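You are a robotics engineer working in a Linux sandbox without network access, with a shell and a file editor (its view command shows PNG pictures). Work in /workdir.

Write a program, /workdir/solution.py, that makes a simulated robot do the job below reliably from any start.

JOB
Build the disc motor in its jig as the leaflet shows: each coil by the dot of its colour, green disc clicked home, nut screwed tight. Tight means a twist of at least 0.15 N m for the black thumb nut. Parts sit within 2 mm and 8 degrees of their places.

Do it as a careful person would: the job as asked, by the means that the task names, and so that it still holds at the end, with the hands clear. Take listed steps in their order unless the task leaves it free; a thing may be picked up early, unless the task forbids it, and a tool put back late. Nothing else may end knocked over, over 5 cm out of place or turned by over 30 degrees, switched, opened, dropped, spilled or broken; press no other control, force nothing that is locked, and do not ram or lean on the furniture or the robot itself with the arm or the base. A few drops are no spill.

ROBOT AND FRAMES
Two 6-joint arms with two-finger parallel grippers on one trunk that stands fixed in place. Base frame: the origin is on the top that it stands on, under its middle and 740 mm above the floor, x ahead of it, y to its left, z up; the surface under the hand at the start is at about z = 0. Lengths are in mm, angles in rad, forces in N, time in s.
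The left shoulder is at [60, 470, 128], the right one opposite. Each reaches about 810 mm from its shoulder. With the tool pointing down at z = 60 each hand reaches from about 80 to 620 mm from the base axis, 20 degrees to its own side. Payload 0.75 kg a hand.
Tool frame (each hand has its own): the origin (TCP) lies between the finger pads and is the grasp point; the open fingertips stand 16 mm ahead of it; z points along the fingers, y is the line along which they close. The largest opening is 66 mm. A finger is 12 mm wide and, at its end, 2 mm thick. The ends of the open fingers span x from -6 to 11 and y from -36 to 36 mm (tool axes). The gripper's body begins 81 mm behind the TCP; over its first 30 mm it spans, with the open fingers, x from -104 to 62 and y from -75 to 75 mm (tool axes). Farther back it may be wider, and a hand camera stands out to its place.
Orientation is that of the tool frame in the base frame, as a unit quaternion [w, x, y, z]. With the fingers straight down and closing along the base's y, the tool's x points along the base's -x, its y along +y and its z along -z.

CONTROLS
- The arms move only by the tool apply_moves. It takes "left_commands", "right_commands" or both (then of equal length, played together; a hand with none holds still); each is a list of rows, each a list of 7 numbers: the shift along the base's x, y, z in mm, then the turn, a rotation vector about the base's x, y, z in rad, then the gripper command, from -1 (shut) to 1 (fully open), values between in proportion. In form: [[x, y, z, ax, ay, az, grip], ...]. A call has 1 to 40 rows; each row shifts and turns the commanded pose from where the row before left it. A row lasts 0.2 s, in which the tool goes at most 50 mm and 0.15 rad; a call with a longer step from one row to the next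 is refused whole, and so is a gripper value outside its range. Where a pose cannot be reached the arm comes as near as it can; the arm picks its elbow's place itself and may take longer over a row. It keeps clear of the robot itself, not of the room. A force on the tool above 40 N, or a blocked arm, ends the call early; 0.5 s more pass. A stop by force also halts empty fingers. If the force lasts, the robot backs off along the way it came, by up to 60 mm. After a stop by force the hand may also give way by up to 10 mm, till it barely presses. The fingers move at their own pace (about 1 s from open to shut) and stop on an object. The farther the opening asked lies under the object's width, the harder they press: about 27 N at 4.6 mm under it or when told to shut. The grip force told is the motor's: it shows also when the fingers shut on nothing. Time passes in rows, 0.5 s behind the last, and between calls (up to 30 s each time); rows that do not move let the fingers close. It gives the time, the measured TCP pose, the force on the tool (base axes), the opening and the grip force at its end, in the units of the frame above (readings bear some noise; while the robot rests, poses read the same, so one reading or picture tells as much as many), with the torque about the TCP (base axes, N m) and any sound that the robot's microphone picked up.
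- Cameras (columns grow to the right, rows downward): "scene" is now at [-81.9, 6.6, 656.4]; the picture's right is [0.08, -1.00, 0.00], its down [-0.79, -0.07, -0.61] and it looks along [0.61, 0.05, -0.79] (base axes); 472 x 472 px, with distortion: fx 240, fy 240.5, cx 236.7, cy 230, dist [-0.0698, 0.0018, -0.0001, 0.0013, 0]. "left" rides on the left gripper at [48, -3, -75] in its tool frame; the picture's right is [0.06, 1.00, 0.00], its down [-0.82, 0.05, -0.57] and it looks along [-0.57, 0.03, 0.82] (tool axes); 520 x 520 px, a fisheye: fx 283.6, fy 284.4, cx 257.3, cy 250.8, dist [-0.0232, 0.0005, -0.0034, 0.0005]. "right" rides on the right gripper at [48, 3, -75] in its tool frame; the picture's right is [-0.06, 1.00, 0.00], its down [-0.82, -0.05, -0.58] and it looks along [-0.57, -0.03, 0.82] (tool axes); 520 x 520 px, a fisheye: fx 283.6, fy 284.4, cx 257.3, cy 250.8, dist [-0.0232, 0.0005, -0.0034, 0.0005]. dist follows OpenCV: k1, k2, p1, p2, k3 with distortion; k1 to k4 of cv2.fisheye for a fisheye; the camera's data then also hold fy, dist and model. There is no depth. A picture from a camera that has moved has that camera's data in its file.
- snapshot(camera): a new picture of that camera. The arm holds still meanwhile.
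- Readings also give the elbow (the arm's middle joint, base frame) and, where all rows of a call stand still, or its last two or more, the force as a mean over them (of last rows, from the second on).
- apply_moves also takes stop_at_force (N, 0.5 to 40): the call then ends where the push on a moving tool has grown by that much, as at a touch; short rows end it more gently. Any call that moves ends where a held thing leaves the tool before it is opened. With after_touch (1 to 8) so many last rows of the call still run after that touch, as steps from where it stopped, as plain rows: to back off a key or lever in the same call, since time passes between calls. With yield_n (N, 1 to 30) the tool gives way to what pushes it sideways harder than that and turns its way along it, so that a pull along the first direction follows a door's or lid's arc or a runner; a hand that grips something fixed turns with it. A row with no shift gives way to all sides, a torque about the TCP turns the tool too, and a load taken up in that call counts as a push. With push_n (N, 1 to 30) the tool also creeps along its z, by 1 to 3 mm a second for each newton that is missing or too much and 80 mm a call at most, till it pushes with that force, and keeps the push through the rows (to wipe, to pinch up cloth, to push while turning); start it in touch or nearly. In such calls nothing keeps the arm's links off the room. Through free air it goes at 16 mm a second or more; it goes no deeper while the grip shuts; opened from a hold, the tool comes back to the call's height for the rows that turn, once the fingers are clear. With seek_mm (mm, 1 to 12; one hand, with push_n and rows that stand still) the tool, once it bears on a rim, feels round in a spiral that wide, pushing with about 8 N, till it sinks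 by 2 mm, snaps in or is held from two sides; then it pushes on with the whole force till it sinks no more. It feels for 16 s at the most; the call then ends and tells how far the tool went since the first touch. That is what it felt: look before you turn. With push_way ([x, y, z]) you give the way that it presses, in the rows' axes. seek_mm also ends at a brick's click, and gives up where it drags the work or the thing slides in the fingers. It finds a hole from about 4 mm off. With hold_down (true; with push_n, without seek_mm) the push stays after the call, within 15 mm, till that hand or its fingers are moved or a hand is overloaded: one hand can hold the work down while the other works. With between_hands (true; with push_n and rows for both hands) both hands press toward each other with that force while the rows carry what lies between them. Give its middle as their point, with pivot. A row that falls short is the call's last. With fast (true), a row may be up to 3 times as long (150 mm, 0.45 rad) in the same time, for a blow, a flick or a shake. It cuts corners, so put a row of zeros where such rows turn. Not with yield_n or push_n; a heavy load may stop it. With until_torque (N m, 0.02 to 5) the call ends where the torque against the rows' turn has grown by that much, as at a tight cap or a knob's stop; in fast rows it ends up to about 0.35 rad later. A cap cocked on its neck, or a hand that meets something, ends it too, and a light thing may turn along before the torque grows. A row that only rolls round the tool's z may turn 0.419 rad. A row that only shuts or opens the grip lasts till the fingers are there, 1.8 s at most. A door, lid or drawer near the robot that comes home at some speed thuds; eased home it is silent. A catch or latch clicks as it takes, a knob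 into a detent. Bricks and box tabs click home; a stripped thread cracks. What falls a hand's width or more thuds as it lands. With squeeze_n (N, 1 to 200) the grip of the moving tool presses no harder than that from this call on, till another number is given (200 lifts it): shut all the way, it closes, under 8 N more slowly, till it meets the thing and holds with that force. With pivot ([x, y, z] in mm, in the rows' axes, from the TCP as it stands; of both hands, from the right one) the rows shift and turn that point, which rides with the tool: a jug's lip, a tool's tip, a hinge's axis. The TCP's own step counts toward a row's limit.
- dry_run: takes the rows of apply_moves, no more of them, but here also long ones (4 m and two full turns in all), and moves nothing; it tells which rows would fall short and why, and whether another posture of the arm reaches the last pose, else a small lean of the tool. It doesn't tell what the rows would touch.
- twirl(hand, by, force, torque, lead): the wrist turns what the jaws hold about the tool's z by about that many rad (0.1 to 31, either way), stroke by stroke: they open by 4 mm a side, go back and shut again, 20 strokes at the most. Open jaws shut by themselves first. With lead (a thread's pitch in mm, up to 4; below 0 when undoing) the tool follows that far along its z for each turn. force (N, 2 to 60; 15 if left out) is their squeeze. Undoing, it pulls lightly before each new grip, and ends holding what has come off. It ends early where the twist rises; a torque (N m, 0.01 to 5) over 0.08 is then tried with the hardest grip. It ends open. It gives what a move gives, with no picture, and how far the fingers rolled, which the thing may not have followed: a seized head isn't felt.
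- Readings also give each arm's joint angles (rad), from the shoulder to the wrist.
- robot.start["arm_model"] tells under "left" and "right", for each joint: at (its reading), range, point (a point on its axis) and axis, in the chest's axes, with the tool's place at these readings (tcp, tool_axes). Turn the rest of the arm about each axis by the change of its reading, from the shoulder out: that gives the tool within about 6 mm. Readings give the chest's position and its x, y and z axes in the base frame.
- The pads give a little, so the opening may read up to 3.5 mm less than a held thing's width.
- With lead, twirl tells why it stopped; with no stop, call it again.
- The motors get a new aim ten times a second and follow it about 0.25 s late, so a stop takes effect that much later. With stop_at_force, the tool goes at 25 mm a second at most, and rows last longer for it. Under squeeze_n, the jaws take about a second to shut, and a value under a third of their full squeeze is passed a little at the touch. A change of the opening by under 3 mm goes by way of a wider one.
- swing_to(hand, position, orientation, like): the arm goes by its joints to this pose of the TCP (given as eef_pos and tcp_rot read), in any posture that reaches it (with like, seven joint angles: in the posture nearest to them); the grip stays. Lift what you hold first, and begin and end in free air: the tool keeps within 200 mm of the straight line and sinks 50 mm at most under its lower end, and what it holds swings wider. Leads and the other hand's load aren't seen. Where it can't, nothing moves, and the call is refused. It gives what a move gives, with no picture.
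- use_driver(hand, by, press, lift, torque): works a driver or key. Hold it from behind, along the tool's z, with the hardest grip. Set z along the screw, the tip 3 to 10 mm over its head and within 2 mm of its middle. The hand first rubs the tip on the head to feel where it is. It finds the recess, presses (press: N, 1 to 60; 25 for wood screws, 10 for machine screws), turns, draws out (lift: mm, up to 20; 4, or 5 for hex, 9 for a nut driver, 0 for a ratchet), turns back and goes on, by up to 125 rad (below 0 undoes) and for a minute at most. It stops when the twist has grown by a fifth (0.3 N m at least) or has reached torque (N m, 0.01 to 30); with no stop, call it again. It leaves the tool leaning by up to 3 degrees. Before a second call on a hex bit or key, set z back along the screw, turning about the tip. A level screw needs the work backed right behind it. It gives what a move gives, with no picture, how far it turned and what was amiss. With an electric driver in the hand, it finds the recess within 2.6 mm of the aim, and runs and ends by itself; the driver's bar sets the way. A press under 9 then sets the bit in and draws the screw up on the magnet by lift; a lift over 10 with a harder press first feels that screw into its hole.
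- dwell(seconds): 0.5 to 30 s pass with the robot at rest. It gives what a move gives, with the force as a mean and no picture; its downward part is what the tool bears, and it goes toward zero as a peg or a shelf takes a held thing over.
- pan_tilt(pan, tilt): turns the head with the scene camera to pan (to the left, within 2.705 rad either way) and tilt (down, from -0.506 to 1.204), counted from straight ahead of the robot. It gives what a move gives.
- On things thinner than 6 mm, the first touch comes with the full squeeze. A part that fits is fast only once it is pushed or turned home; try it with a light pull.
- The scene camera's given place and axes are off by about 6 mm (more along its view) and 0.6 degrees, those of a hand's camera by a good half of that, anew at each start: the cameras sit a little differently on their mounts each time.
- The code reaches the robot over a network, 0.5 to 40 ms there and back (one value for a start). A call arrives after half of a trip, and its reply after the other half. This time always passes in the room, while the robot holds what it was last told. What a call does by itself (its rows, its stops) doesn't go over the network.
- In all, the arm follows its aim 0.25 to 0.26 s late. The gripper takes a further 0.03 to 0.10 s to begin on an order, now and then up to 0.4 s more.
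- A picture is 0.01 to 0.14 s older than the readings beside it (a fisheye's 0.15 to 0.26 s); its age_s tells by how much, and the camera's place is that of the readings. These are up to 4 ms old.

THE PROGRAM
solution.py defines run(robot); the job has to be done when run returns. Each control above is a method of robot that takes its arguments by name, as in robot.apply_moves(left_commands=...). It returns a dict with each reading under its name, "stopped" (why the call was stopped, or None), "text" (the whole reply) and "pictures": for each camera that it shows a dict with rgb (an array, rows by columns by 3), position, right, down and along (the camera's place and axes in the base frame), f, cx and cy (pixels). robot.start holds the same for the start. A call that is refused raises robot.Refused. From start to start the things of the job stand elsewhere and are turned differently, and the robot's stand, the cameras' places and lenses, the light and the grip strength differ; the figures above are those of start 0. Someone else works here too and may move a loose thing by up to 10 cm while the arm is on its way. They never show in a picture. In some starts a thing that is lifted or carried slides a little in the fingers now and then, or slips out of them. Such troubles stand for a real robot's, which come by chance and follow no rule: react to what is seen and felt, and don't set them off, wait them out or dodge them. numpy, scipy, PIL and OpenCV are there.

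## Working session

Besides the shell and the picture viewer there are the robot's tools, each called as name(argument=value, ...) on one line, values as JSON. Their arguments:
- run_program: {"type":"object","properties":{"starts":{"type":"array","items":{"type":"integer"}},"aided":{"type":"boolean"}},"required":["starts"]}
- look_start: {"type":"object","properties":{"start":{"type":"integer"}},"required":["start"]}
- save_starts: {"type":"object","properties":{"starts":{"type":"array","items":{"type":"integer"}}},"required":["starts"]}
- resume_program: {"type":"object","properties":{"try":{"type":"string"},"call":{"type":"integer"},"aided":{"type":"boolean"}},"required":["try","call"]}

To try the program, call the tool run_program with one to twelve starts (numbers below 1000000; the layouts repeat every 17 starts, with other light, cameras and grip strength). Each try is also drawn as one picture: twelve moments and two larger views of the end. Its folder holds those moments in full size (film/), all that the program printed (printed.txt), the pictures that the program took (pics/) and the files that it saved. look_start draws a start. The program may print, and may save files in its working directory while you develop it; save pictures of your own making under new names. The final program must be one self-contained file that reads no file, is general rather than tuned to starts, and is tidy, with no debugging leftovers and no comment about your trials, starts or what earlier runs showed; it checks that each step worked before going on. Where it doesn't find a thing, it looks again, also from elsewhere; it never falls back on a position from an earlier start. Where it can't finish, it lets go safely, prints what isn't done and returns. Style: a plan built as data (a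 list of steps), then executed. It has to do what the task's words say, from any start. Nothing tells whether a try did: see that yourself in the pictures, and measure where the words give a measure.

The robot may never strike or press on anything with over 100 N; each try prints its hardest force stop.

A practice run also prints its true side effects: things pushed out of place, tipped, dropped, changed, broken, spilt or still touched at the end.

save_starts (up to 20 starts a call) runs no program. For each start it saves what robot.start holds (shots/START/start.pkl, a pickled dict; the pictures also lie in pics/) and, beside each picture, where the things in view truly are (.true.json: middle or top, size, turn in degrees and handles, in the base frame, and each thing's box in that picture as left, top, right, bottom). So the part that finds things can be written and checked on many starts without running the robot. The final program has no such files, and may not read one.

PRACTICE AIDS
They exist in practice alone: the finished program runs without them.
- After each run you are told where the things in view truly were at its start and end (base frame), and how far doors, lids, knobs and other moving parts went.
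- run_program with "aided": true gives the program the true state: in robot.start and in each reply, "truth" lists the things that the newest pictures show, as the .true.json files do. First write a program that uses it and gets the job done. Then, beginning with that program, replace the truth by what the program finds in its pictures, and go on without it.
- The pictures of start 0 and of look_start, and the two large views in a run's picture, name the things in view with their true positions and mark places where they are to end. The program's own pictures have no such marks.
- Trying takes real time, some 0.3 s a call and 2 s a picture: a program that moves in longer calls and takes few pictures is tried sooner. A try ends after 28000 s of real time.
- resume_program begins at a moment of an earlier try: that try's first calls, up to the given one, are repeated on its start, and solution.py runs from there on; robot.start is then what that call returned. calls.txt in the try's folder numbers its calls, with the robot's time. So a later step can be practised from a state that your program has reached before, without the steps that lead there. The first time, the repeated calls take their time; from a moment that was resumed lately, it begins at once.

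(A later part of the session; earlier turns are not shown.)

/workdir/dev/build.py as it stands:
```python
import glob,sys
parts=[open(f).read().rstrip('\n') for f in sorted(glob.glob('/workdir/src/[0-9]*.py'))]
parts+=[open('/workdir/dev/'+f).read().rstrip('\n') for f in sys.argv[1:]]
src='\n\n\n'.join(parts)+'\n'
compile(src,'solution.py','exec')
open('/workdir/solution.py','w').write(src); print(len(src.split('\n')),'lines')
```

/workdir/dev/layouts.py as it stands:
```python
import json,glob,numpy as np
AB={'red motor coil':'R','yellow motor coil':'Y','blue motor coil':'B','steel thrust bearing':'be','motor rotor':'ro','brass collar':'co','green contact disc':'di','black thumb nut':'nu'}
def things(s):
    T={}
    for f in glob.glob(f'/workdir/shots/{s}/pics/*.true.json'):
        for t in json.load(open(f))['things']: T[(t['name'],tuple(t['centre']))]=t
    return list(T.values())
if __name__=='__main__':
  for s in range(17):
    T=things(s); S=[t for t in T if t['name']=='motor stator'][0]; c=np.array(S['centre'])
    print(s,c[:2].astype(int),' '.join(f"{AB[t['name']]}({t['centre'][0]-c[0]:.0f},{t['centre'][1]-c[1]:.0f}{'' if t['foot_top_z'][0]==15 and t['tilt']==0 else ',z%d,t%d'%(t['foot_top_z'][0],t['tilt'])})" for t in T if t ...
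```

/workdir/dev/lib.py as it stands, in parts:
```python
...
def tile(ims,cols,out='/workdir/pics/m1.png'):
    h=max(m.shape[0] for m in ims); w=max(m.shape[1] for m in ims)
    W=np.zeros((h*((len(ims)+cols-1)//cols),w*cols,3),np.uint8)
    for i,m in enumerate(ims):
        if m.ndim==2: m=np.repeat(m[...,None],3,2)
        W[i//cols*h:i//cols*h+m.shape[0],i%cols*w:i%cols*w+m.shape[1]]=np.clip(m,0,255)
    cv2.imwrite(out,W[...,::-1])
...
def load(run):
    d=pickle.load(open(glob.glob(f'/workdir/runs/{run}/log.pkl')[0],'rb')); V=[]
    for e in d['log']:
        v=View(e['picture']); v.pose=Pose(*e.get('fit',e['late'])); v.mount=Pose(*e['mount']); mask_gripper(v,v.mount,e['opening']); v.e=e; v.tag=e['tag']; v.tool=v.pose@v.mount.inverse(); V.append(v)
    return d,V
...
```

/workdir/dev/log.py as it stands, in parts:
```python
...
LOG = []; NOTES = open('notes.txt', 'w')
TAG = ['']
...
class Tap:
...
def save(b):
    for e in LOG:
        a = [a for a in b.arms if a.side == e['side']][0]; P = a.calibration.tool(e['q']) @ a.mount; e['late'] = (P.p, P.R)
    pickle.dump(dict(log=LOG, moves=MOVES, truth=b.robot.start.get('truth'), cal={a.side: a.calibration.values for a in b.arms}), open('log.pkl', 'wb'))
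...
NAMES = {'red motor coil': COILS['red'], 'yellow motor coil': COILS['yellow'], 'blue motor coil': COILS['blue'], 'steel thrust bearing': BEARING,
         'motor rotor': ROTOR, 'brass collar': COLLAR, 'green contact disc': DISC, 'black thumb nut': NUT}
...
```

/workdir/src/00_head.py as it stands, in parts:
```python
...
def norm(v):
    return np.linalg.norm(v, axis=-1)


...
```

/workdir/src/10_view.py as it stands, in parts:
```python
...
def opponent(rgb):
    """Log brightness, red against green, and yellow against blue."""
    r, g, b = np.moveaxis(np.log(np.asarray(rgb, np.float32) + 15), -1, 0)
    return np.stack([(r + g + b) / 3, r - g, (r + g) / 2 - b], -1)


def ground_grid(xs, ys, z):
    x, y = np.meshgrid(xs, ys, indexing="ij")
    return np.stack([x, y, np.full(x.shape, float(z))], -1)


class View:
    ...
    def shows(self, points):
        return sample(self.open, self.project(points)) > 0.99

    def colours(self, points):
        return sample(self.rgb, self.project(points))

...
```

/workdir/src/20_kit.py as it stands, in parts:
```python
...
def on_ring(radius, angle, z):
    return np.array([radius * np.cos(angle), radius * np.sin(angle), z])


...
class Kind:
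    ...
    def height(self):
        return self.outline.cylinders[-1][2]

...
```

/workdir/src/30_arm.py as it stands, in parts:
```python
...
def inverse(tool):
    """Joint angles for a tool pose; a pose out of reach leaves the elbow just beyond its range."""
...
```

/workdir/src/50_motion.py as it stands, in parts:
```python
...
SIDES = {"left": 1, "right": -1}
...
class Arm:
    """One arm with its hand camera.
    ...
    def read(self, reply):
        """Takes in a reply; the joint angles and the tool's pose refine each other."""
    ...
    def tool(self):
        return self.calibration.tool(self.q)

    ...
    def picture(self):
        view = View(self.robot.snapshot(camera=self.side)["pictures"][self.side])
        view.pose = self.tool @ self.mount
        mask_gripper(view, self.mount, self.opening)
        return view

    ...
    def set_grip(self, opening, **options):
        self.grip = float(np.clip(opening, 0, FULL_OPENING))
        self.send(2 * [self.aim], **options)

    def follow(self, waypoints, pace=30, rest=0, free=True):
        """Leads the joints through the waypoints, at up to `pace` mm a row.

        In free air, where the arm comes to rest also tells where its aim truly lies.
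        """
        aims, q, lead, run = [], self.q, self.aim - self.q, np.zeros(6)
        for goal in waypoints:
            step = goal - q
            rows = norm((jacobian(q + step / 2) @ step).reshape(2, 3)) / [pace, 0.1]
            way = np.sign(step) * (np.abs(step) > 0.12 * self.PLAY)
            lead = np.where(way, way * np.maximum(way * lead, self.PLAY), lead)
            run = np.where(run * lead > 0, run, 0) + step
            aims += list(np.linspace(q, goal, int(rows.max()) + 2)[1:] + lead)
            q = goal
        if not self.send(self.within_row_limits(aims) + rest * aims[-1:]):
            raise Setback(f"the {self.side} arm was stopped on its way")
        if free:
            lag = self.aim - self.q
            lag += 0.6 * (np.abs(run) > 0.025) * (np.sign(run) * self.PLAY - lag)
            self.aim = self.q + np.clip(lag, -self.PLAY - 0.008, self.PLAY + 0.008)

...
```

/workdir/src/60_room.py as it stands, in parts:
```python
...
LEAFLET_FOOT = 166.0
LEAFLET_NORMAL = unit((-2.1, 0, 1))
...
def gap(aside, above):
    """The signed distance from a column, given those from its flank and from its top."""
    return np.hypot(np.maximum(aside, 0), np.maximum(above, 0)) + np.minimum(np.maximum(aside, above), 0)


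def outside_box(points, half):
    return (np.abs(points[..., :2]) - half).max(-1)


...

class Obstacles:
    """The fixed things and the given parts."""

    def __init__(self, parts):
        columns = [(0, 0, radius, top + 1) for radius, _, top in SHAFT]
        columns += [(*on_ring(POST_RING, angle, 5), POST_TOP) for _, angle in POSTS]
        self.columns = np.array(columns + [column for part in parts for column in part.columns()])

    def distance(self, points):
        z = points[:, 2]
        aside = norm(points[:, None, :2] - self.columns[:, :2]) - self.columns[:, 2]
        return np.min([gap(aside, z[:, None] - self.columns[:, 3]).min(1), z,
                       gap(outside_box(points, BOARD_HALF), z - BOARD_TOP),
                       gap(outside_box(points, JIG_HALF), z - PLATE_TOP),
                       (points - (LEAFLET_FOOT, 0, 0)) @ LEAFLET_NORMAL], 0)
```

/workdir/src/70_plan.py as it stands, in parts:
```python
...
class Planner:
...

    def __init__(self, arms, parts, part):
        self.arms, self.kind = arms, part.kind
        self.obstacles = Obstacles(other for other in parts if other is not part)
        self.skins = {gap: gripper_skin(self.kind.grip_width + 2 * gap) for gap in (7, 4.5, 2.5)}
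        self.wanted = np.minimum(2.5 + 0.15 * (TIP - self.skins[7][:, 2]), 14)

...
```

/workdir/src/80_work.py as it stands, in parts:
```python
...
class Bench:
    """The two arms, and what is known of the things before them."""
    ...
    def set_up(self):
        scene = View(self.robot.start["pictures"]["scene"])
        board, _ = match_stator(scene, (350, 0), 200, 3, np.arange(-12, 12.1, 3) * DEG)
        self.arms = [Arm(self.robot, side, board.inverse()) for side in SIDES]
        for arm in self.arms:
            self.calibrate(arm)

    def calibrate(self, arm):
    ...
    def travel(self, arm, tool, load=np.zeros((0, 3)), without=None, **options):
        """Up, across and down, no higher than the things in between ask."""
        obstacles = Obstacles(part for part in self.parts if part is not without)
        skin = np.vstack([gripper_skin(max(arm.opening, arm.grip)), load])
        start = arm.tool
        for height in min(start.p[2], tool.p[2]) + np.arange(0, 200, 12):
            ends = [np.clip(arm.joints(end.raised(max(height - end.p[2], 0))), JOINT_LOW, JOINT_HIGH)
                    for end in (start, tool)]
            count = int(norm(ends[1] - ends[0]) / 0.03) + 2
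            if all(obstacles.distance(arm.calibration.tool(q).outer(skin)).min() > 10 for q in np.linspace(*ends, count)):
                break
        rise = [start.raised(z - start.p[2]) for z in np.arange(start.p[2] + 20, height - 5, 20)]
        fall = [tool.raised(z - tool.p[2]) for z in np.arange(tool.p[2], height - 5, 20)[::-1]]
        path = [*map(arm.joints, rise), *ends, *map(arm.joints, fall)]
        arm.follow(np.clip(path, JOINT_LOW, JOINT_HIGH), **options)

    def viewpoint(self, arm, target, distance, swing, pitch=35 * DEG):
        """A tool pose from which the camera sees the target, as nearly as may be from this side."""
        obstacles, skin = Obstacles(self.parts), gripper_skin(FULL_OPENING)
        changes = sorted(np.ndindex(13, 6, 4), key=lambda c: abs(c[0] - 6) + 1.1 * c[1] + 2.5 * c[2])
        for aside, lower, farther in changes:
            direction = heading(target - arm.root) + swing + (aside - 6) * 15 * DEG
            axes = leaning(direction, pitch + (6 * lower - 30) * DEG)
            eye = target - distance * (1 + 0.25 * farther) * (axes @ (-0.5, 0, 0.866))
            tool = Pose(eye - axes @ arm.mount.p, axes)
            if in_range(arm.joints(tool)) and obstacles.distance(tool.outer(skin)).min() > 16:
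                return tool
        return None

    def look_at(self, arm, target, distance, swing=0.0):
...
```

View /workdir/pics/m1.png

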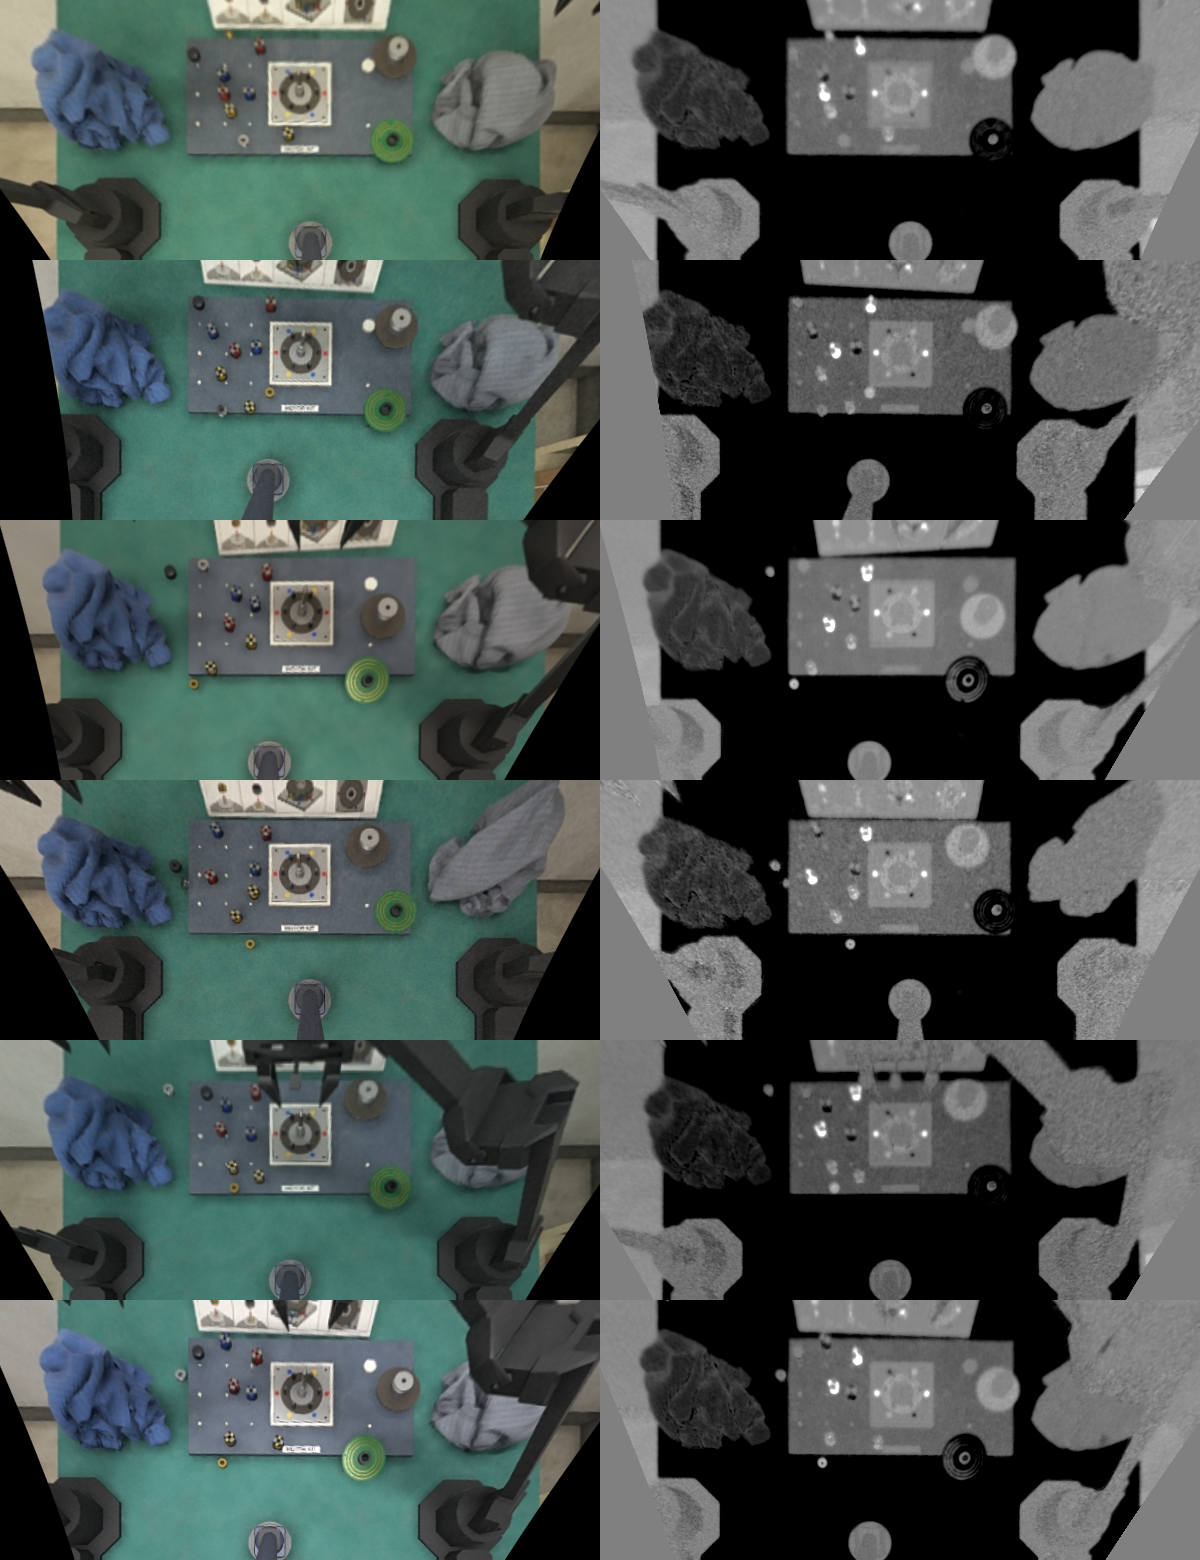

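```bash
cd /workdir/dev && python - <<'EOF'
from lib import *
from layouts import things
for s in range(17):
    st=pickle.load(open(f'../shots/{s}/start.pkl','rb'))
    T=things(s); c=np.array([t for t in T if t['name']=='motor stator'][0]['centre'])*[1,1,0]
    print(s,st['left_eef_pos']-c,st['right_eef_pos']-c,st['right_wrist_force'],[(t['centre']-c,t['top_z']) for t in T if 'grey' in t['name']])
st=pickle.load(open(f'../shots/8/start.pkl','rb'))
tile([st['pictures']['right']['rgb'],cv2.resize(st['pictures']['scene']['rgb'][100:360,212:],None,fx=2,fy=2,interpolation=cv2.INTER_CUBIC)],2)
EOF
```

```text
0 [-40.7 247.6 300.9] [  35.8 -494.6  202.3] [-0.9, -0.1, -0.4] [(array([ -21., -446.,   46.]), 141.0)]
1 [-13.  309.4 251.9] [-27.1 -42.1 225.1] [0.5, 0.2, 0.5] [(array([ -21., -446.,   46.]), 141.0)]
2 [-30.1 203.2 225.5] [-35.9 -65.  225.2] [-0.6, 0.6, 0.1] [(array([ -21., -446.,   46.]), 141.0)]
3 [ 32.1 317.2 251. ] [ 32.4  -9.  224.1] [-0.6, 0.4, -0.8] []
4 [ 12.5 221.9 225.4] [ 35.    1.8 223.8] [-0.1, 0.5, -0.5] []
5 [-74.6 286.  317.7] [-19.6 -16.  224.3] [0.1, 0.5, -1.0] []
6 [-13.7 310.5 226.2] [-18.7 -13.9 224.4] [1.0, -1.3, -0.5] []
7 [ 55.9 278.8 225.4] [ 31.  -14.7 224.9] [0.2, -0.7, 0.7] []
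8 [-27.1 367.2 270.9] [  84.7 -494.1  201.8] [-0.2, 0.2, 0.5] [(array([  13., -445.,   55.]), 192.0)]
9 [-64.5 272.  299. ] [-87.1 -19.8 266.1] [-0.2, 0.2, -0.2] []
10 [-65.9 275.2 286.9] [-25.2 -36.4 224.8] [-0.7, 0.0, -0.4] []
11 [-47.1 241.7 225.8] [-29.  -49.1 250.3] [-0.2, -0.2, -1.0] [(array([ -21., -446.,   46.]), 141.0)]
12 [ 22.1 369.6 226.3] [-72.4  11.3 223.9] [0.7, 0.3, -0.4] []
13 [ 18.5 346.8 246.7] [-21.2 -22.3 224.3] [-0.2, -0.2, 0.9] []
14 [-77.7 290.5 320.5] [-14.    8.8 223.8] [-1.1, -0.5, 1.3] []
15 [ -1.3 289.9 226.1] [-79.3   9.3 252.2] [0.7, 0.9, -0.8] []
16 [ -1.9 292.5 225.7] [-79.7   7.4 269.1] [0.8, 0.4, 0.0] []
```

View /workdir/pics/m1.png

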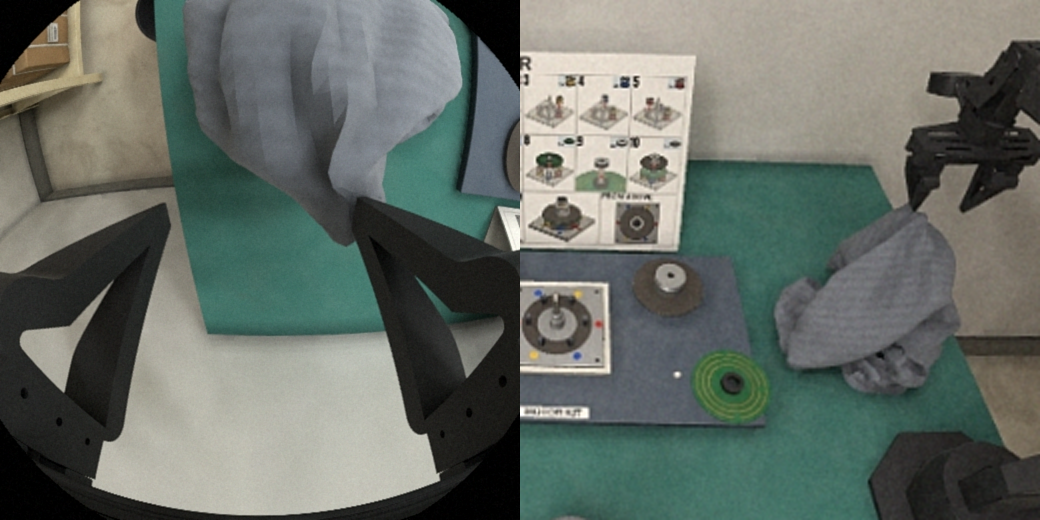

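```bash
cd /workdir && cat > solution.py <<'EOF'
def run(robot):
    def go(rows, **k):
        r = robot.apply_moves(right_commands=rows, **k); r = robot.snapshot(camera='scene')
        print(r['right_eef_pos'], [(t['centre'], t['top_z']) for t in r['truth'] if 'grey' in t['name']])
    go([[0,0,0,0,0,0,1]]*10)
    go([[0,0,0,0,0,0,-1]]*3)
    go([[0,0,0,0,0,0,1]]*3)
    go([[0,0,40,0,0,0,1]]+[[0,0,0,0,0,0,1]]*3, fast=True)
    go([[0,0,-10,0,0,0,1]]*4)
    go([[0,0,0,0,0,0.4,1]]*3+[[0,0,0,0,0,-0.4,1]]*6+[[0,0,0,0,0,0.4,1]]*3)
    go([[-40,0,10,0,0,0,1]]*3+[[0,0,0,0,0,0,1]]*3)
    go([[0,0,80,0,0,0,1]]+[[0,0,0,0,0,0,1]]*3, fast=True)
EOF
```

```text
(no output)
```

run_program(starts=[8], aided=true)

```text
start 8: the program crashed; ended at 3 s after 2 calls; force stops 0; side effects: shirt grey is still touched; picture: runs/018_start8/film.png
truly, at the start (base frame, mm): red motor coil middle [408.0, 106.0, 25.0], turned 178.0 degrees; yellow motor coil middle [205.0, 178.0, 25.0], turned -41.0 degrees; blue motor coil middle [321.0, 133.0, 25.0], turned 77.0 degrees; red motor coil middle [300.0, 239.0, 25.0], turned -67.0 degrees; yellow motor coil middle [264.0, 136.0, 25.0], turned 151.0 degrees; blue motor coil middle [414.0, 226.0, 25.0], turned 34.0 degrees; steel thrust bearing middle [291.0, 311.0, 12.0], turned -31.0 degrees; motor rotor middle [381.0, -140.0, 32.0], turned -90.0 degrees; brass collar middle [144.0, 148.0, 5.0], turned 66.0 degrees; green contact disc middle [223.0, -211.0, 22.0], turned 6.0 degrees; black thumb nut middle [336.0, 334.0, 7.0], turned -159.0 degrees; grey work shirt middle [322.0, -420.0, 55.0], its own corners (two of the hem, then the upper outer ends) [[383.0, -463.0, 2.0], [354.0, -445.0, 2.0], [402.0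, -358.0, 20.0], [383.0, -394.0, 1.0]], the middle of its top edge [321.0, -367.0, 75.0], 12% lying open; blue work shirt middle [276.0, 488.0, 44.0], its own corners (two of the hem, then the upper outer ends) [[183.0, 480.0, 3.0], [286.0, 505.0, 2.0], [195.0, 364.0, 12.0], [208.0, 547.0, 1.0]], the middle of its top edge [384.0, 456.0, 5.0], 12% lying open; motor stator middle [309.0, 25.0, 58.0], turned -90.0 degrees; motor board middle [309.0, 25.0, 12.0], turned -90.0 degrees
truly, at the end (base frame, mm): red motor coil middle [408.0, 106.0, 25.0], turned 178.0 degrees; yellow motor coil middle [205.0, 178.0, 25.0], turned -41.0 degrees; blue motor coil middle [321.0, 133.0, 25.0], turned 77.0 degrees; red motor coil middle [300.0, 239.0, 25.0], turned -67.0 degrees; yellow motor coil middle [264.0, 136.0, 25.0], turned 151.0 degrees; blue motor coil middle [414.0, 226.0, 25.0], turned 34.0 degrees; steel thrust bearing middle [291.0, 311.0, 12.0], turned -31.0 degrees; motor rotor middle [381.0, -140.0, 32.0], turned -90.0 degrees; brass collar middle [144.0, 148.0, 5.0], turned 66.0 degrees; green contact disc middle [223.0, -211.0, 22.0], turned 6.0 degrees; black thumb nut middle [336.0, 334.0, 7.0], turned -159.0 degrees; grey work shirt middle [322.0, -420.0, 55.0], its own corners (two of the hem, then the upper outer ends) [[383.0, -463.0, 2.0], [354.0, -445.0, 2.0], [402.0, -358.0, 20.0], [383.0, -394.0, 1.0]], the middle of its top edge [321.0, -368.0, 75.0], 12% lying open; blue work shirt middle [276.0, 488.0, 44.0], its own corners (two of the hem, then the upper outer ends) [[183.0, 480.0, 3.0], [286.0, 505.0, 2.0], [195.0, 364.0, 12.0], [208.0, 547.0, 1.0]], the middle of its top edge [384.0, 456.0, 5.0], 12% lying open; motor stator middle [309.0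, 25.0, 58.0], turned -90.0 degrees; motor board middle [309.0, 25.0, 12.0], turned -90.0 degrees
Traceback (most recent call last):
  File "solution.py", line 5, in run
    go([[0,0,0,0,0,0,1]]*10)
    ~~^^^^^^^^^^^^^^^^^^^^^^
  File "solution.py", line 4, in go
    print(r['right_eef_pos'], [(t['centre'], t['top_z']) for t in r['truth'] if 'grey' in t['name']])
          ~^^^^^^^^^^^^^^^^^
KeyError: 'right_eef_pos'
```

```bash
cd /workdir && sed -i "s/r = robot.apply_moves(right_commands=rows, \*\*k); r =/m = robot.apply_moves(right_commands=rows, **k); r =/; s/print(r\['right_eef_pos'\]/print(m['right_eef_pos']/" solution.py && cat solution.py | head -4
```

```text
def run(robot):
    def go(rows, **k):
        m = robot.apply_moves(right_commands=rows, **k); r = robot.snapshot(camera='scene')
        print(m['right_eef_pos'], [(t['centre'], t['top_z']) for t in r['truth'] if 'grey' in t['name']])
```

run_program(starts=[8], aided=true)

```text
start 8: the program ran to its end; ended at 15 s after 16 calls; force stops 0; side effects: shirt grey was pushed out of place; shirt grey is still touched; picture: runs/019_start8/film.png
truly, at the start (base frame, mm): red motor coil middle [408.0, 106.0, 25.0], turned 178.0 degrees; yellow motor coil middle [205.0, 178.0, 25.0], turned -41.0 degrees; blue motor coil middle [321.0, 133.0, 25.0], turned 77.0 degrees; red motor coil middle [300.0, 239.0, 25.0], turned -67.0 degrees; yellow motor coil middle [264.0, 136.0, 25.0], turned 151.0 degrees; blue motor coil middle [414.0, 226.0, 25.0], turned 34.0 degrees; steel thrust bearing middle [291.0, 311.0, 12.0], turned -31.0 degrees; motor rotor middle [381.0, -140.0, 32.0], turned -90.0 degrees; brass collar middle [144.0, 148.0, 5.0], turned 66.0 degrees; green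 contact disc middle [223.0, -211.0, 22.0], turned 6.0 degrees; black thumb nut middle [336.0, 334.0, 7.0], turned -159.0 degrees; grey work shirt middle [322.0, -420.0, 55.0], its own corners (two of the hem, then the upper outer ends) [[383.0, -463.0, 2.0], [354.0, -445.0, 2.0], [402.0, -358.0, 20.0], [383.0, -394.0, 1.0]], the middle of its top edge [321.0, -367.0, 75.0], 12% lying open; blue work shirt middle [276.0, 488.0, 44.0], its own corners (two of the hem, then the upper outer ends) [[183.0, 480.0, 3.0], [286.0, 505.0, 2.0], [195.0, 364.0, 12.0], [208.0, 547.0, 1.0]], the middle of its top edge [384.0, 456.0, 5.0], 12% lying open; motor stator middle [309.0, 25.0, 58.0], turned -90.0 degrees; motor board middle [309.0, 25.0, 12.0], turned -90.0 degrees
truly, at the end (base frame, mm): red motor coil middle [408.0, 106.0, 25.0], turned 178.0 degrees; yellow motor coil middle [205.0, 178.0, 25.0], turned -41.0 degrees; blue motor coil middle [321.0, 133.0, 25.0], turned 77.0 degrees; red motor coil middle [300.0, 239.0, 25.0], turned -67.0 degrees; yellow motor coil middle [264.0, 136.0, 25.0], turned 151.0 degrees; blue motor coil middle [414.0, 226.0, 25.0], turned 34.0 degrees; steel thrust bearing middle [291.0, 311.0, 12.0], turned -31.0 degrees; motor rotor middle [381.0, -140.0, 32.0], turned -90.0 degrees; brass collar middle [144.0, 148.0, 5.0], turned 66.0 degrees; green contact disc middle [223.0, -211.0, 22.0], turned 6.0 degrees; black thumb nut middle [336.0, 334.0, 7.0], turned -159.0 degrees; grey work shirt middle [297.0, -416.0, 83.0], its own corners (two of the hem, then the upper outer ends) [[384.0, -463.0, 2.0], [354.0, -445.0, 2.0], [400.0, -347.0, 17.0], [375.0, -399.0, 58.0]], the middle of its top edge [289.0, -346.0, 129.0], 11% lying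 open; blue work shirt middle [276.0, 488.0, 44.0], its own corners (two of the hem, then the upper outer ends) [[183.0, 480.0, 3.0], [286.0, 505.0, 2.0], [195.0, 364.0, 12.0], [208.0, 547.0, 1.0]], the middle of its top edge [384.0, 456.0, 5.0], 12% lying open; motor stator middle [309.0, 25.0, 58.0], turned -90.0 degrees; motor board middle [309.0, 25.0, 12.0], turned -90.0 degrees
[393.3, -469.1, 201.9] [([322.0, -420.0, 55.0], 192.0)]
[393.9, -469.1, 201.8] [([324.0, -424.0, 55.0], 192.0)]
[393.6, -469.0, 201.8] [([322.0, -420.0, 53.0], 191.0)]
[392.7, -469.1, 235.6] [([327.0, -418.0, 62.0], 225.0)]
[394.6, -469.1, 202.9] [([325.0, -420.0, 52.0], 192.0)]
[394.3, -469.2, 201.8] [([326.0, -420.0, 51.0], 187.0)]
[274.3, -468.6, 233.5] [([305.0, -418.0, 57.0], 219.0)]
[268.1, -468.3, 307.4] [([297.0, -416.0, 83.0], 293.0)]
```

```bash
cd /workdir/dev && ls ../runs/019_start8/film; python - <<'EOF'
from lib import *
F=sorted(glob.glob('../runs/019_start8/pics/*scene.png'))
ims=[cv2.resize(cv2.imread(f)[110:320,290:,::-1],None,fx=1.6,fy=1.6,interpolation=cv2.INTER_CUBIC) for f in F[2:]]
ims.append(cv2.resize(cv2.imread('../runs/019_start8/pics/000_right.png')[170:270,310:400,::-1],None,fx=3.2,fy=3.2,interpolation=cv2.INTER_CUBIC))
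tile(ims,4)
EOF
```

```text
00_0s.png
01_3s.png
02_4s.png
03_4s.png
04_6s.png
05_8s.png
06_9s.png
07_12s.png
08_14s.png
09_14s.png
10_15s.png
11_15s.png
```

View /workdir/pics/m1.png

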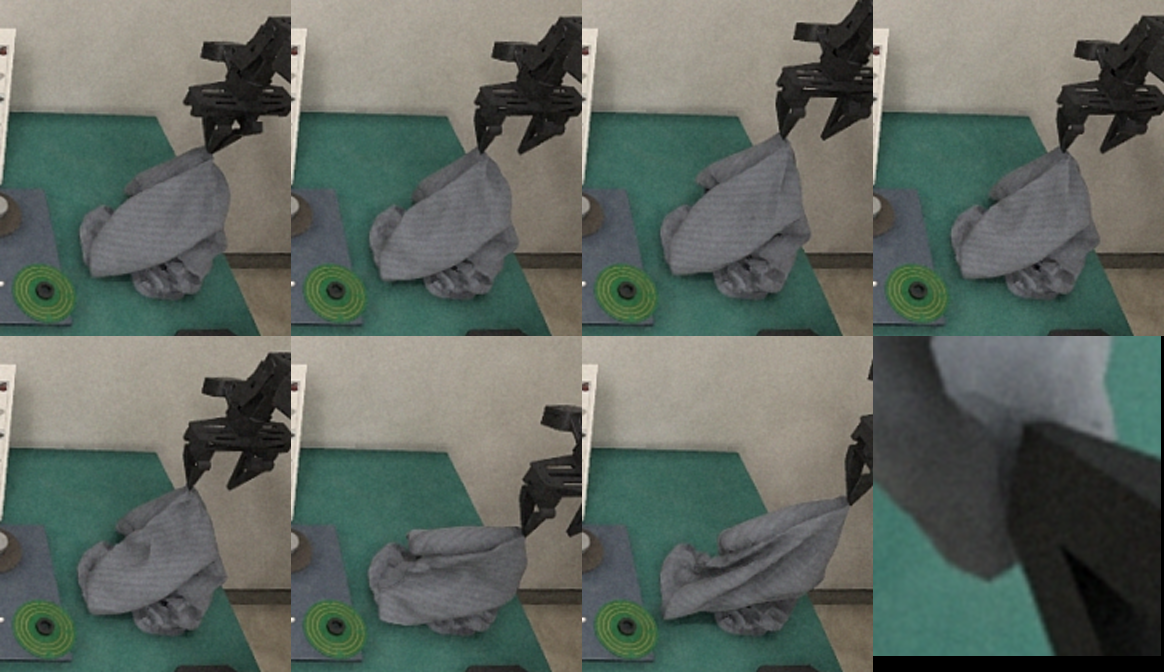

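```bash
cd /workdir && cat > solution.py <<'EOF'
def run(robot):
    def go(rows, **k):
        m = robot.apply_moves(right_commands=rows, **k); r = robot.snapshot(camera='scene')
        print(m['right_eef_pos'], [(t['centre'], t['top_z']) for t in r['truth'] if 'grey' in t['name']], m['stopped'] or '')
    Z = [[0,0,0,0,0,0,1]]
    for ax in ((0,0.13,0),(0,-0.13,0),(0.13,0,0),(-0.13,0,0)):
        go([[0,0,3,*ax,1]]*9+Z*2+[[0,0,-3,*[-a for a in ax],1]]*9)
    go(([[0,0,-50,0,0,0,1]]+Z+[[0,0,100,0,0,0,1]]+Z+[[0,0,-50,0,0,0,1]])*2+Z*2, fast=True)
    go(([[0,0,0,0,0,0.44,1]]*2+[[0,0,0,0,0,-0.44,1]]*2)*3+Z*2, fast=True)
    go(([[-60,0,-40,0,0,0,1]]+Z+[[110,0,80,0,0,0,1]]+Z+[[-50,0,-40,0,0,0,1]])*2+Z*2, fast=True)
    go([[-10,0,-15,0,0,0,1]]*8+[[0,0,0,0,0,0,-1]]*2+Z*2+[[10,0,15,0,0,0,1]]*8)
EOF
```

```text
(no output)
```

run_program(starts=[8], aided=true)

```text
start 8: the program ran to its end; ended at 21 s after 16 calls; force stops 0; side effects: shirt grey is still touched; picture: runs/020_start8/film.png
truly, at the start (base frame, mm): red motor coil middle [408.0, 106.0, 25.0], turned 178.0 degrees; yellow motor coil middle [205.0, 178.0, 25.0], turned -41.0 degrees; blue motor coil middle [321.0, 133.0, 25.0], turned 77.0 degrees; red motor coil middle [300.0, 239.0, 25.0], turned -67.0 degrees; yellow motor coil middle [264.0, 136.0, 25.0], turned 151.0 degrees; blue motor coil middle [414.0, 226.0, 25.0], turned 34.0 degrees; steel thrust bearing middle [291.0, 311.0, 12.0], turned -31.0 degrees; motor rotor middle [381.0, -140.0, 32.0], turned -90.0 degrees; brass collar middle [144.0, 148.0, 5.0], turned 66.0 degrees; green contact disc middle [223.0, -211.0, 22.0], turned 6.0 degrees; black thumb nut middle [336.0, 334.0, 7.0], turned -159.0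 degrees; grey work shirt middle [322.0, -420.0, 55.0], its own corners (two of the hem, then the upper outer ends) [[383.0, -463.0, 2.0], [354.0, -445.0, 2.0], [402.0, -358.0, 20.0], [383.0, -394.0, 1.0]], the middle of its top edge [321.0, -367.0, 75.0], 12% lying open; blue work shirt middle [276.0, 488.0, 44.0], its own corners (two of the hem, then the upper outer ends) [[183.0, 480.0, 3.0], [286.0, 505.0, 2.0], [195.0, 364.0, 12.0], [208.0, 547.0, 1.0]], the middle of its top edge [384.0, 456.0, 5.0], 12% lying open; motor stator middle [309.0, 25.0, 58.0], turned -90.0 degrees; motor board middle [309.0, 25.0, 12.0], turned -90.0 degrees
truly, at the end (base frame, mm): red motor coil middle [408.0, 106.0, 25.0], turned 178.0 degrees; yellow motor coil middle [205.0, 178.0, 25.0], turned -41.0 degrees; blue motor coil middle [321.0, 133.0, 25.0], turned 77.0 degrees; red motor coil middle [300.0, 239.0, 25.0], turned -67.0 degrees; yellow motor coil middle [264.0, 136.0, 25.0], turned 151.0 degrees; blue motor coil middle [414.0, 226.0, 25.0], turned 34.0 degrees; steel thrust bearing middle [291.0, 311.0, 12.0], turned -31.0 degrees; motor rotor middle [381.0, -140.0, 32.0], turned -90.0 degrees; brass collar middle [144.0, 148.0, 5.0], turned 66.0 degrees; green contact disc middle [223.0, -211.0, 22.0], turned 6.0 degrees; black thumb nut middle [336.0, 334.0, 7.0], turned -159.0 degrees; grey work shirt middle [324.0, -419.0, 59.0], its own corners (two of the hem, then the upper outer ends) [[383.0, -463.0, 2.0], [354.0, -445.0, 2.0], [403.0, -355.0, 18.0], [383.0, -394.0, 1.0]], the middle of its top edge [362.0, -374.0, 67.0], 12% lying open; blue work shirt middle [276.0, 488.0, 44.0], its own corners (two of the hem, then the upper outer ends) [[183.0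, 480.0, 3.0], [286.0, 505.0, 2.0], [195.0, 364.0, 12.0], [208.0, 547.0, 1.0]], the middle of its top edge [384.0, 456.0, 5.0], 12% lying open; motor stator middle [309.0, 25.0, 58.0], turned -90.0 degrees; motor board middle [309.0, 25.0, 12.0], turned -90.0 degrees
[393.1, -468.9, 215.2] [([323.0, -418.0, 59.0], 210.0)] 
[392.8, -469.1, 216.3] [([327.0, -419.0, 59.0], 214.0)] 
[393.7, -468.9, 216.4] [([328.0, -418.0, 60.0], 218.0)] 
[393.0, -469.6, 216.1] [([327.0, -419.0, 58.0], 213.0)] 
[393.1, -469.9, 213.5] [([327.0, -419.0, 57.0], 210.0)] 
[388.8, -471.7, 223.0] [([327.0, -419.0, 58.0], 220.0)] 
[383.8, -469.8, 224.9] [([325.0, -419.0, 58.0], 222.0)] 
[384.4, -471.6, 225.9] [([324.0, -419.0, 59.0], 224.0)]
```

```bash
cd /workdir && cat > solution.py <<'EOF'
def run(robot):
    def mv(rows, **k): return robot.apply_moves(right_commands=rows, **k)
    def go(rows, **k):
        m = mv(rows, **k); r = robot.snapshot(camera='scene'); robot.snapshot(camera='right')
        print(m['right_eef_pos'], [(t['centre'], t['top_z']) for t in r['truth'] if 'grey' in t['name']], (m['stopped'] or '')[:30])
    Z = [[0,0,0,0,0,0,1]]
    mv([[5,-4,-17,0,0,0,1]]*10)
    go(Z*8+[[5,0,0,0,0,0,1]]*6+[[-5,0,0,0,0,0,1]]*6, push_n=15)
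    go([[0,0,20,0,0,0,1]]*8+Z*2)
    mv([[0,0,-18,0,0,0,1]]*8)
    go(Z*8+[[0,-5,0,0,0,0,1]]*6+[[0,5,0,0,0,0,1]]*6, push_n=15)
    go([[0,0,20,0,0,0,1]]*8+Z*2)
    mv([[0,0,-18,0,0,0,-1]]*8)
    go([[0,0,0,0,0,0,-1]]*8+Z*8, push_n=25)
    go([[0,0,20,0,0,0,1]]*8+Z*2)
EOF
```

```text
(no output)
```

run_program(starts=[8], aided=true)

```text
start 8: the program ran to its end; ended at 27 s after 21 calls; force stops 1, the hardest at 40 N; side effects: shirt grey was pushed out of place; shirt grey is still touched; picture: runs/021_start8/film.png
truly, at the start (base frame, mm): red motor coil middle [408.0, 106.0, 25.0], turned 178.0 degrees; yellow motor coil middle [205.0, 178.0, 25.0], turned -41.0 degrees; blue motor coil middle [321.0, 133.0, 25.0], turned 77.0 degrees; red motor coil middle [300.0, 239.0, 25.0], turned -67.0 degrees; yellow motor coil middle [264.0, 136.0, 25.0], turned 151.0 degrees; blue motor coil middle [414.0, 226.0, 25.0], turned 34.0 degrees; steel thrust bearing middle [291.0, 311.0, 12.0], turned -31.0 degrees; motor rotor middle [381.0, -140.0, 32.0], turned -90.0 degrees; brass collar middle [144.0, 148.0, 5.0], turned 66.0 degrees; green contact disc middle [223.0, -211.0, 22.0], turned 6.0 degrees; black thumb nut middle [336.0, 334.0, 7.0], turned -159.0 degrees; grey work shirt middle [322.0, -420.0, 55.0], its own corners (two of the hem, then the upper outer ends) [[383.0, -463.0, 2.0], [354.0, -445.0, 2.0], [402.0, -358.0, 20.0], [383.0, -394.0, 1.0]], the middle of its top edge [321.0, -367.0, 75.0], 12% lying open; blue work shirt middle [276.0, 488.0, 44.0], its own corners (two of the hem, then the upper outer ends) [[183.0, 480.0, 3.0], [286.0, 505.0, 2.0], [195.0, 364.0, 12.0], [208.0, 547.0, 1.0]], the middle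 of its top edge [384.0, 456.0, 5.0], 12% lying open; motor stator middle [309.0, 25.0, 58.0], turned -90.0 degrees; motor board middle [309.0, 25.0, 12.0], turned -90.0 degrees
truly, at the end (base frame, mm): red motor coil middle [408.0, 106.0, 25.0], turned 178.0 degrees; yellow motor coil middle [205.0, 178.0, 25.0], turned -41.0 degrees; blue motor coil middle [321.0, 133.0, 25.0], turned 77.0 degrees; red motor coil middle [300.0, 239.0, 25.0], turned -67.0 degrees; yellow motor coil middle [264.0, 136.0, 25.0], turned 151.0 degrees; blue motor coil middle [414.0, 226.0, 25.0], turned 34.0 degrees; steel thrust bearing middle [291.0, 311.0, 12.0], turned -31.0 degrees; motor rotor middle [381.0, -140.0, 32.0], turned -90.0 degrees; brass collar middle [144.0, 148.0, 5.0], turned 66.0 degrees; green contact disc middle [223.0, -211.0, 22.0], turned 6.0 degrees; black thumb nut middle [336.0, 334.0, 7.0], turned -159.0 degrees; grey work shirt middle [346.0, -424.0, 44.0], its own corners (two of the hem, then the upper outer ends) [[383.0, -463.0, 2.0], [354.0, -445.0, 1.0], [407.0, -352.0, 16.0], [383.0, -394.0, 1.0]], the middle of its top edge [392.0, -367.0, 22.0], 14% lying open; blue work shirt middle [276.0, 488.0, 44.0], its own corners (two of the hem, then the upper outer ends) [[183.0, 480.0, 3.0], [286.0, 505.0, 2.0], [195.0, 364.0, 12.0], [208.0, 547.0, 1.0]], the middle of its top edge [384.0, 456.0, 5.0], 12% lying open; motor stator middle [309.0, 25.0, 58.0], turned -90.0 degrees; motor board middle [309.0, 25.0, 12.0], turned -90.0 degrees
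[450.5, -509.5, 19.2] [([341.0, -426.0, 39.0], 112.0)] stopped in row 13 (right hand)
[453.0, -510.4, 168.7] [([342.0, -426.0, 51.0], 163.0)] 
[455.0, -516.2, 18.6] [([348.0, -425.0, 36.0], 105.0)] 
[450.7, -511.2, 157.8] [([344.0, -426.0, 46.0], 151.0)] 
[455.4, -535.1, 19.3] [([350.0, -428.0, 36.0], 103.0)] 
[449.4, -510.4, 146.6] [([346.0, -424.0, 44.0], 136.0)]
```

```bash
cd /workdir/dev && cat > d7.py <<'EOF'
from lib import *
R=sorted(glob.glob('../runs/*'))[-1]
F=sorted(glob.glob(R+'/pics/*scene.png')); G=sorted(glob.glob(R+'/pics/*right.png'))
ims=[cv2.imread(f)[110:320,272:,::-1] for f in F[1:]]+[cv2.resize(cv2.imread(f)[:400,100:500,::-1],(200,200),interpolation=cv2.INTER_AREA) for f in G[1:]]
tile(ims,len(F)-1)
EOF
python d7.py
```

```text
(no output)
```

View /workdir/pics/m1.png

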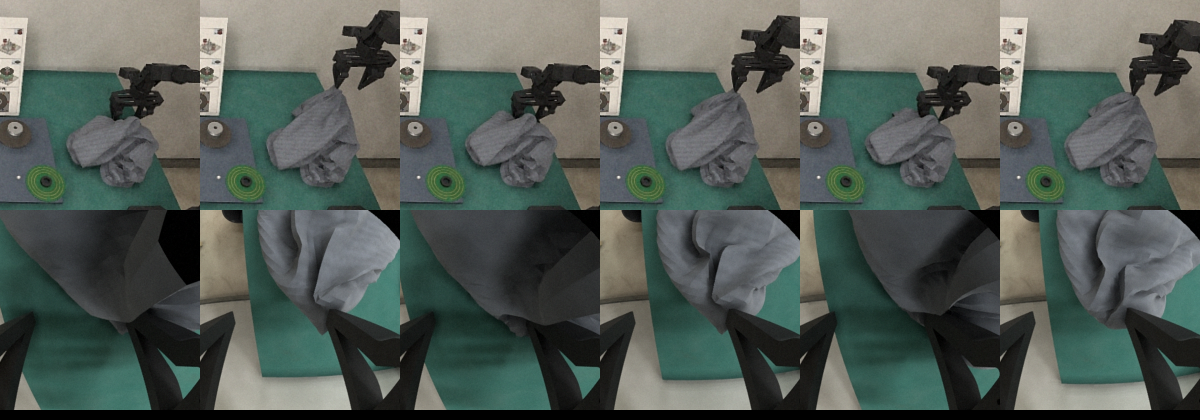

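```bash
cd /workdir && python - <<'EOF'
import re
s=open('src/60_room.py').read()
i=s.index('class Obstacles')
s=s[:i]+'''class Clutter:
    """Whatever bulky lies on the table beside the board, taken to be a steep heap of some height."""
    CELL = 5.0
    CORNER = np.array([-450.0, -700.0])
    SLOPE = 2.0
    TOP = 150.0

    def __init__(self, scene):
        points = ground_grid(*(np.arange(low, -low, self.CELL) for low in self.CORNER), 0)
        tint = cv2.blur(opponent(scene.colours(points))[..., 1:], (3, 3))
        beside = np.abs(points[..., 1]) > BOARD_HALF[1] + 20
        table = np.median(tint[~beside & (points[..., 0] < -BOARD_HALF[0])], 0)
        covered = beside & scene.shows(points) & (norm(tint - table) > 0.2)
        self.covered = ndimage.binary_opening(covered, np.ones((9, 9)))
        self.aside = self.CELL * (ndimage.distance_transform_edt(~self.covered)
                                  - ndimage.distance_transform_edt(self.covered))

    def distance(self, points):
        aside = ndimage.map_coordinates(self.aside, (points[:, :2] - self.CORNER).T / self.CELL, order=1, mode="nearest")
        return np.maximum((points[:, 2] + self.SLOPE * aside) / np.hypot(1, self.SLOPE), points[:, 2] - self.TOP)


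class Obstacles:
    """The fixed things, the clutter and the given parts."""

    def __init__(self, clutter, parts):
        columns = [(0, 0, radius, top + 1) for radius, _, top in SHAFT]
        columns += [(*on_ring(POST_RING, angle, 5), POST_TOP) for _, angle in POSTS]
        self.columns = np.array(columns + [column for part in parts for column in part.columns()])
        self.clutter = clutter

    def distance(self, points):
        z = points[:, 2]
        aside = norm(points[:, None, :2] - self.columns[:, :2]) - self.columns[:, 2]
        return np.min([gap(aside, z[:, None] - self.columns[:, 3]).min(1), z, self.clutter.distance(points),
                       gap(outside_box(points, BOARD_HALF), z - BOARD_TOP),
                       gap(outside_box(points, JIG_HALF), z - PLATE_TOP),
                       (points - (LEAFLET_FOOT, 0, 0)) @ LEAFLET_NORMAL], 0)
'''
open('src/60_room.py','w').write(s)
s=open('src/70_plan.py').read()
s=s.replace('''    def __init__(self, arms, parts, part):
        self.arms, self.kind = arms, part.kind
        self.obstacles = Obstacles(other for other in parts if other is not part)
''','''    def __init__(self, arms, obstacles, kind):
        self.arms, self.obstacles, self.kind = arms, obstacles, kind
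''')
open('src/70_plan.py','w').write(s)
s=open('src/80_work.py').read()
s=s.replace("Obstacles(part for part in self.parts if part is not without)","self.obstacles(without)").replace("Obstacles(self.parts)","self.obstacles()")
s=s.replace('''        self.arms = [Arm(self.robot, side, board.inverse()) for side in SIDES]
        for arm in self.arms:
            self.calibrate(arm)
''','''        scene.pose = board.inverse() @ scene.pose
        self.clutter = Clutter(scene)
        arms = [Arm(self.robot, side, board.inverse()) for side in SIDES]
        self.arms = [arm for arm in arms if not arm.is_snagged()]
        for arm in self.arms:
            self.calibrate(arm)

    def obstacles(self, without=None):
        return Obstacles(self.clutter, [part for part in self.parts if part is not without])
''')
open('src/80_work.py','w').write(s)
s=open('src/50_motion.py').read()
s=s.replace('''    def follow(self''','''    def is_snagged(self):
        """Whether something hangs on the fingers: it then moves in the picture when only they should."""
        before = self.picture()
        self.set_grip(20)
        after = self.picture()
        self.set_grip(FULL_OPENING)
        change = cv2.blur(opponent(after.rgb) - opponent(before.rgb), (7, 7))[..., 1:]
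        beyond = ndimage.binary_erosion(before.open * after.open, iterations=25)
        return np.sum(norm(change[beyond] - np.median(change[beyond], 0)) > 0.2) > 300

    def follow(self''')
open('src/50_motion.py','w').write(s)
EOF
cat > dev/e5.py <<'EOF'
def run(robot):
    b = Bench(Tap(robot))
    try:
        TAG[0] = 'setup'; b.set_up()
        near = lambda p: min(b.arms, key=lambda a: norm(a.root - p))
        for p in ((-110,-170,15),(70,-180,15),(-130,0,15),(-90,110,15),(90,110,15),(-90,250,15),(90,250,15)):
            TAG[0] = 'survey'; p = np.array(p, float); b.look_at(near(p), p, 220)
        T = robot.start['truth']; S = np.array([t for t in T if t['name'] == 'motor stator'][0]['centre']) * [1, 1, 0]
        T = {tuple(t['centre']): t for e in LOG for t in e['truth'] if t['name'] in NAMES and (t['tilt'] > 5 or 'nut' in t['name'] or 'bear' in t['name'])}
        for c, t in T.items():
            for swing in ((-35, 35) if t['tilt'] > 20 else (0,)):
                TAG[0] = 'close ' + t['name']; p = c - S; b.look_at(near(p), p, 135 if t['size'][0] < 50 else 170, swing * DEG)
    except Exception: print(traceback.format_exc()[-700:])
    print([a.side for a in b.arms]); save(b)
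EOF
python - <<'EOF'
s=open('/workdir/dev/log.py').read()
s=s.replace("a = [a for a in b.arms if a.side == e['side']][0]; P = a.calibration.tool(e['q']) @ a.mount; e['late'] = (P.p, P.R)","e['late'] = e['pose']\n        for a in b.arms:\n            if a.side == e['side']: P = a.calibration.tool(e['q']) @ a.mount; e['late'] = (P.p, P.R)")
open('/workdir/dev/log.py','w').write(s)
EOF
python dev/build.py log.py e5.py
```

```text
1307 lines
```

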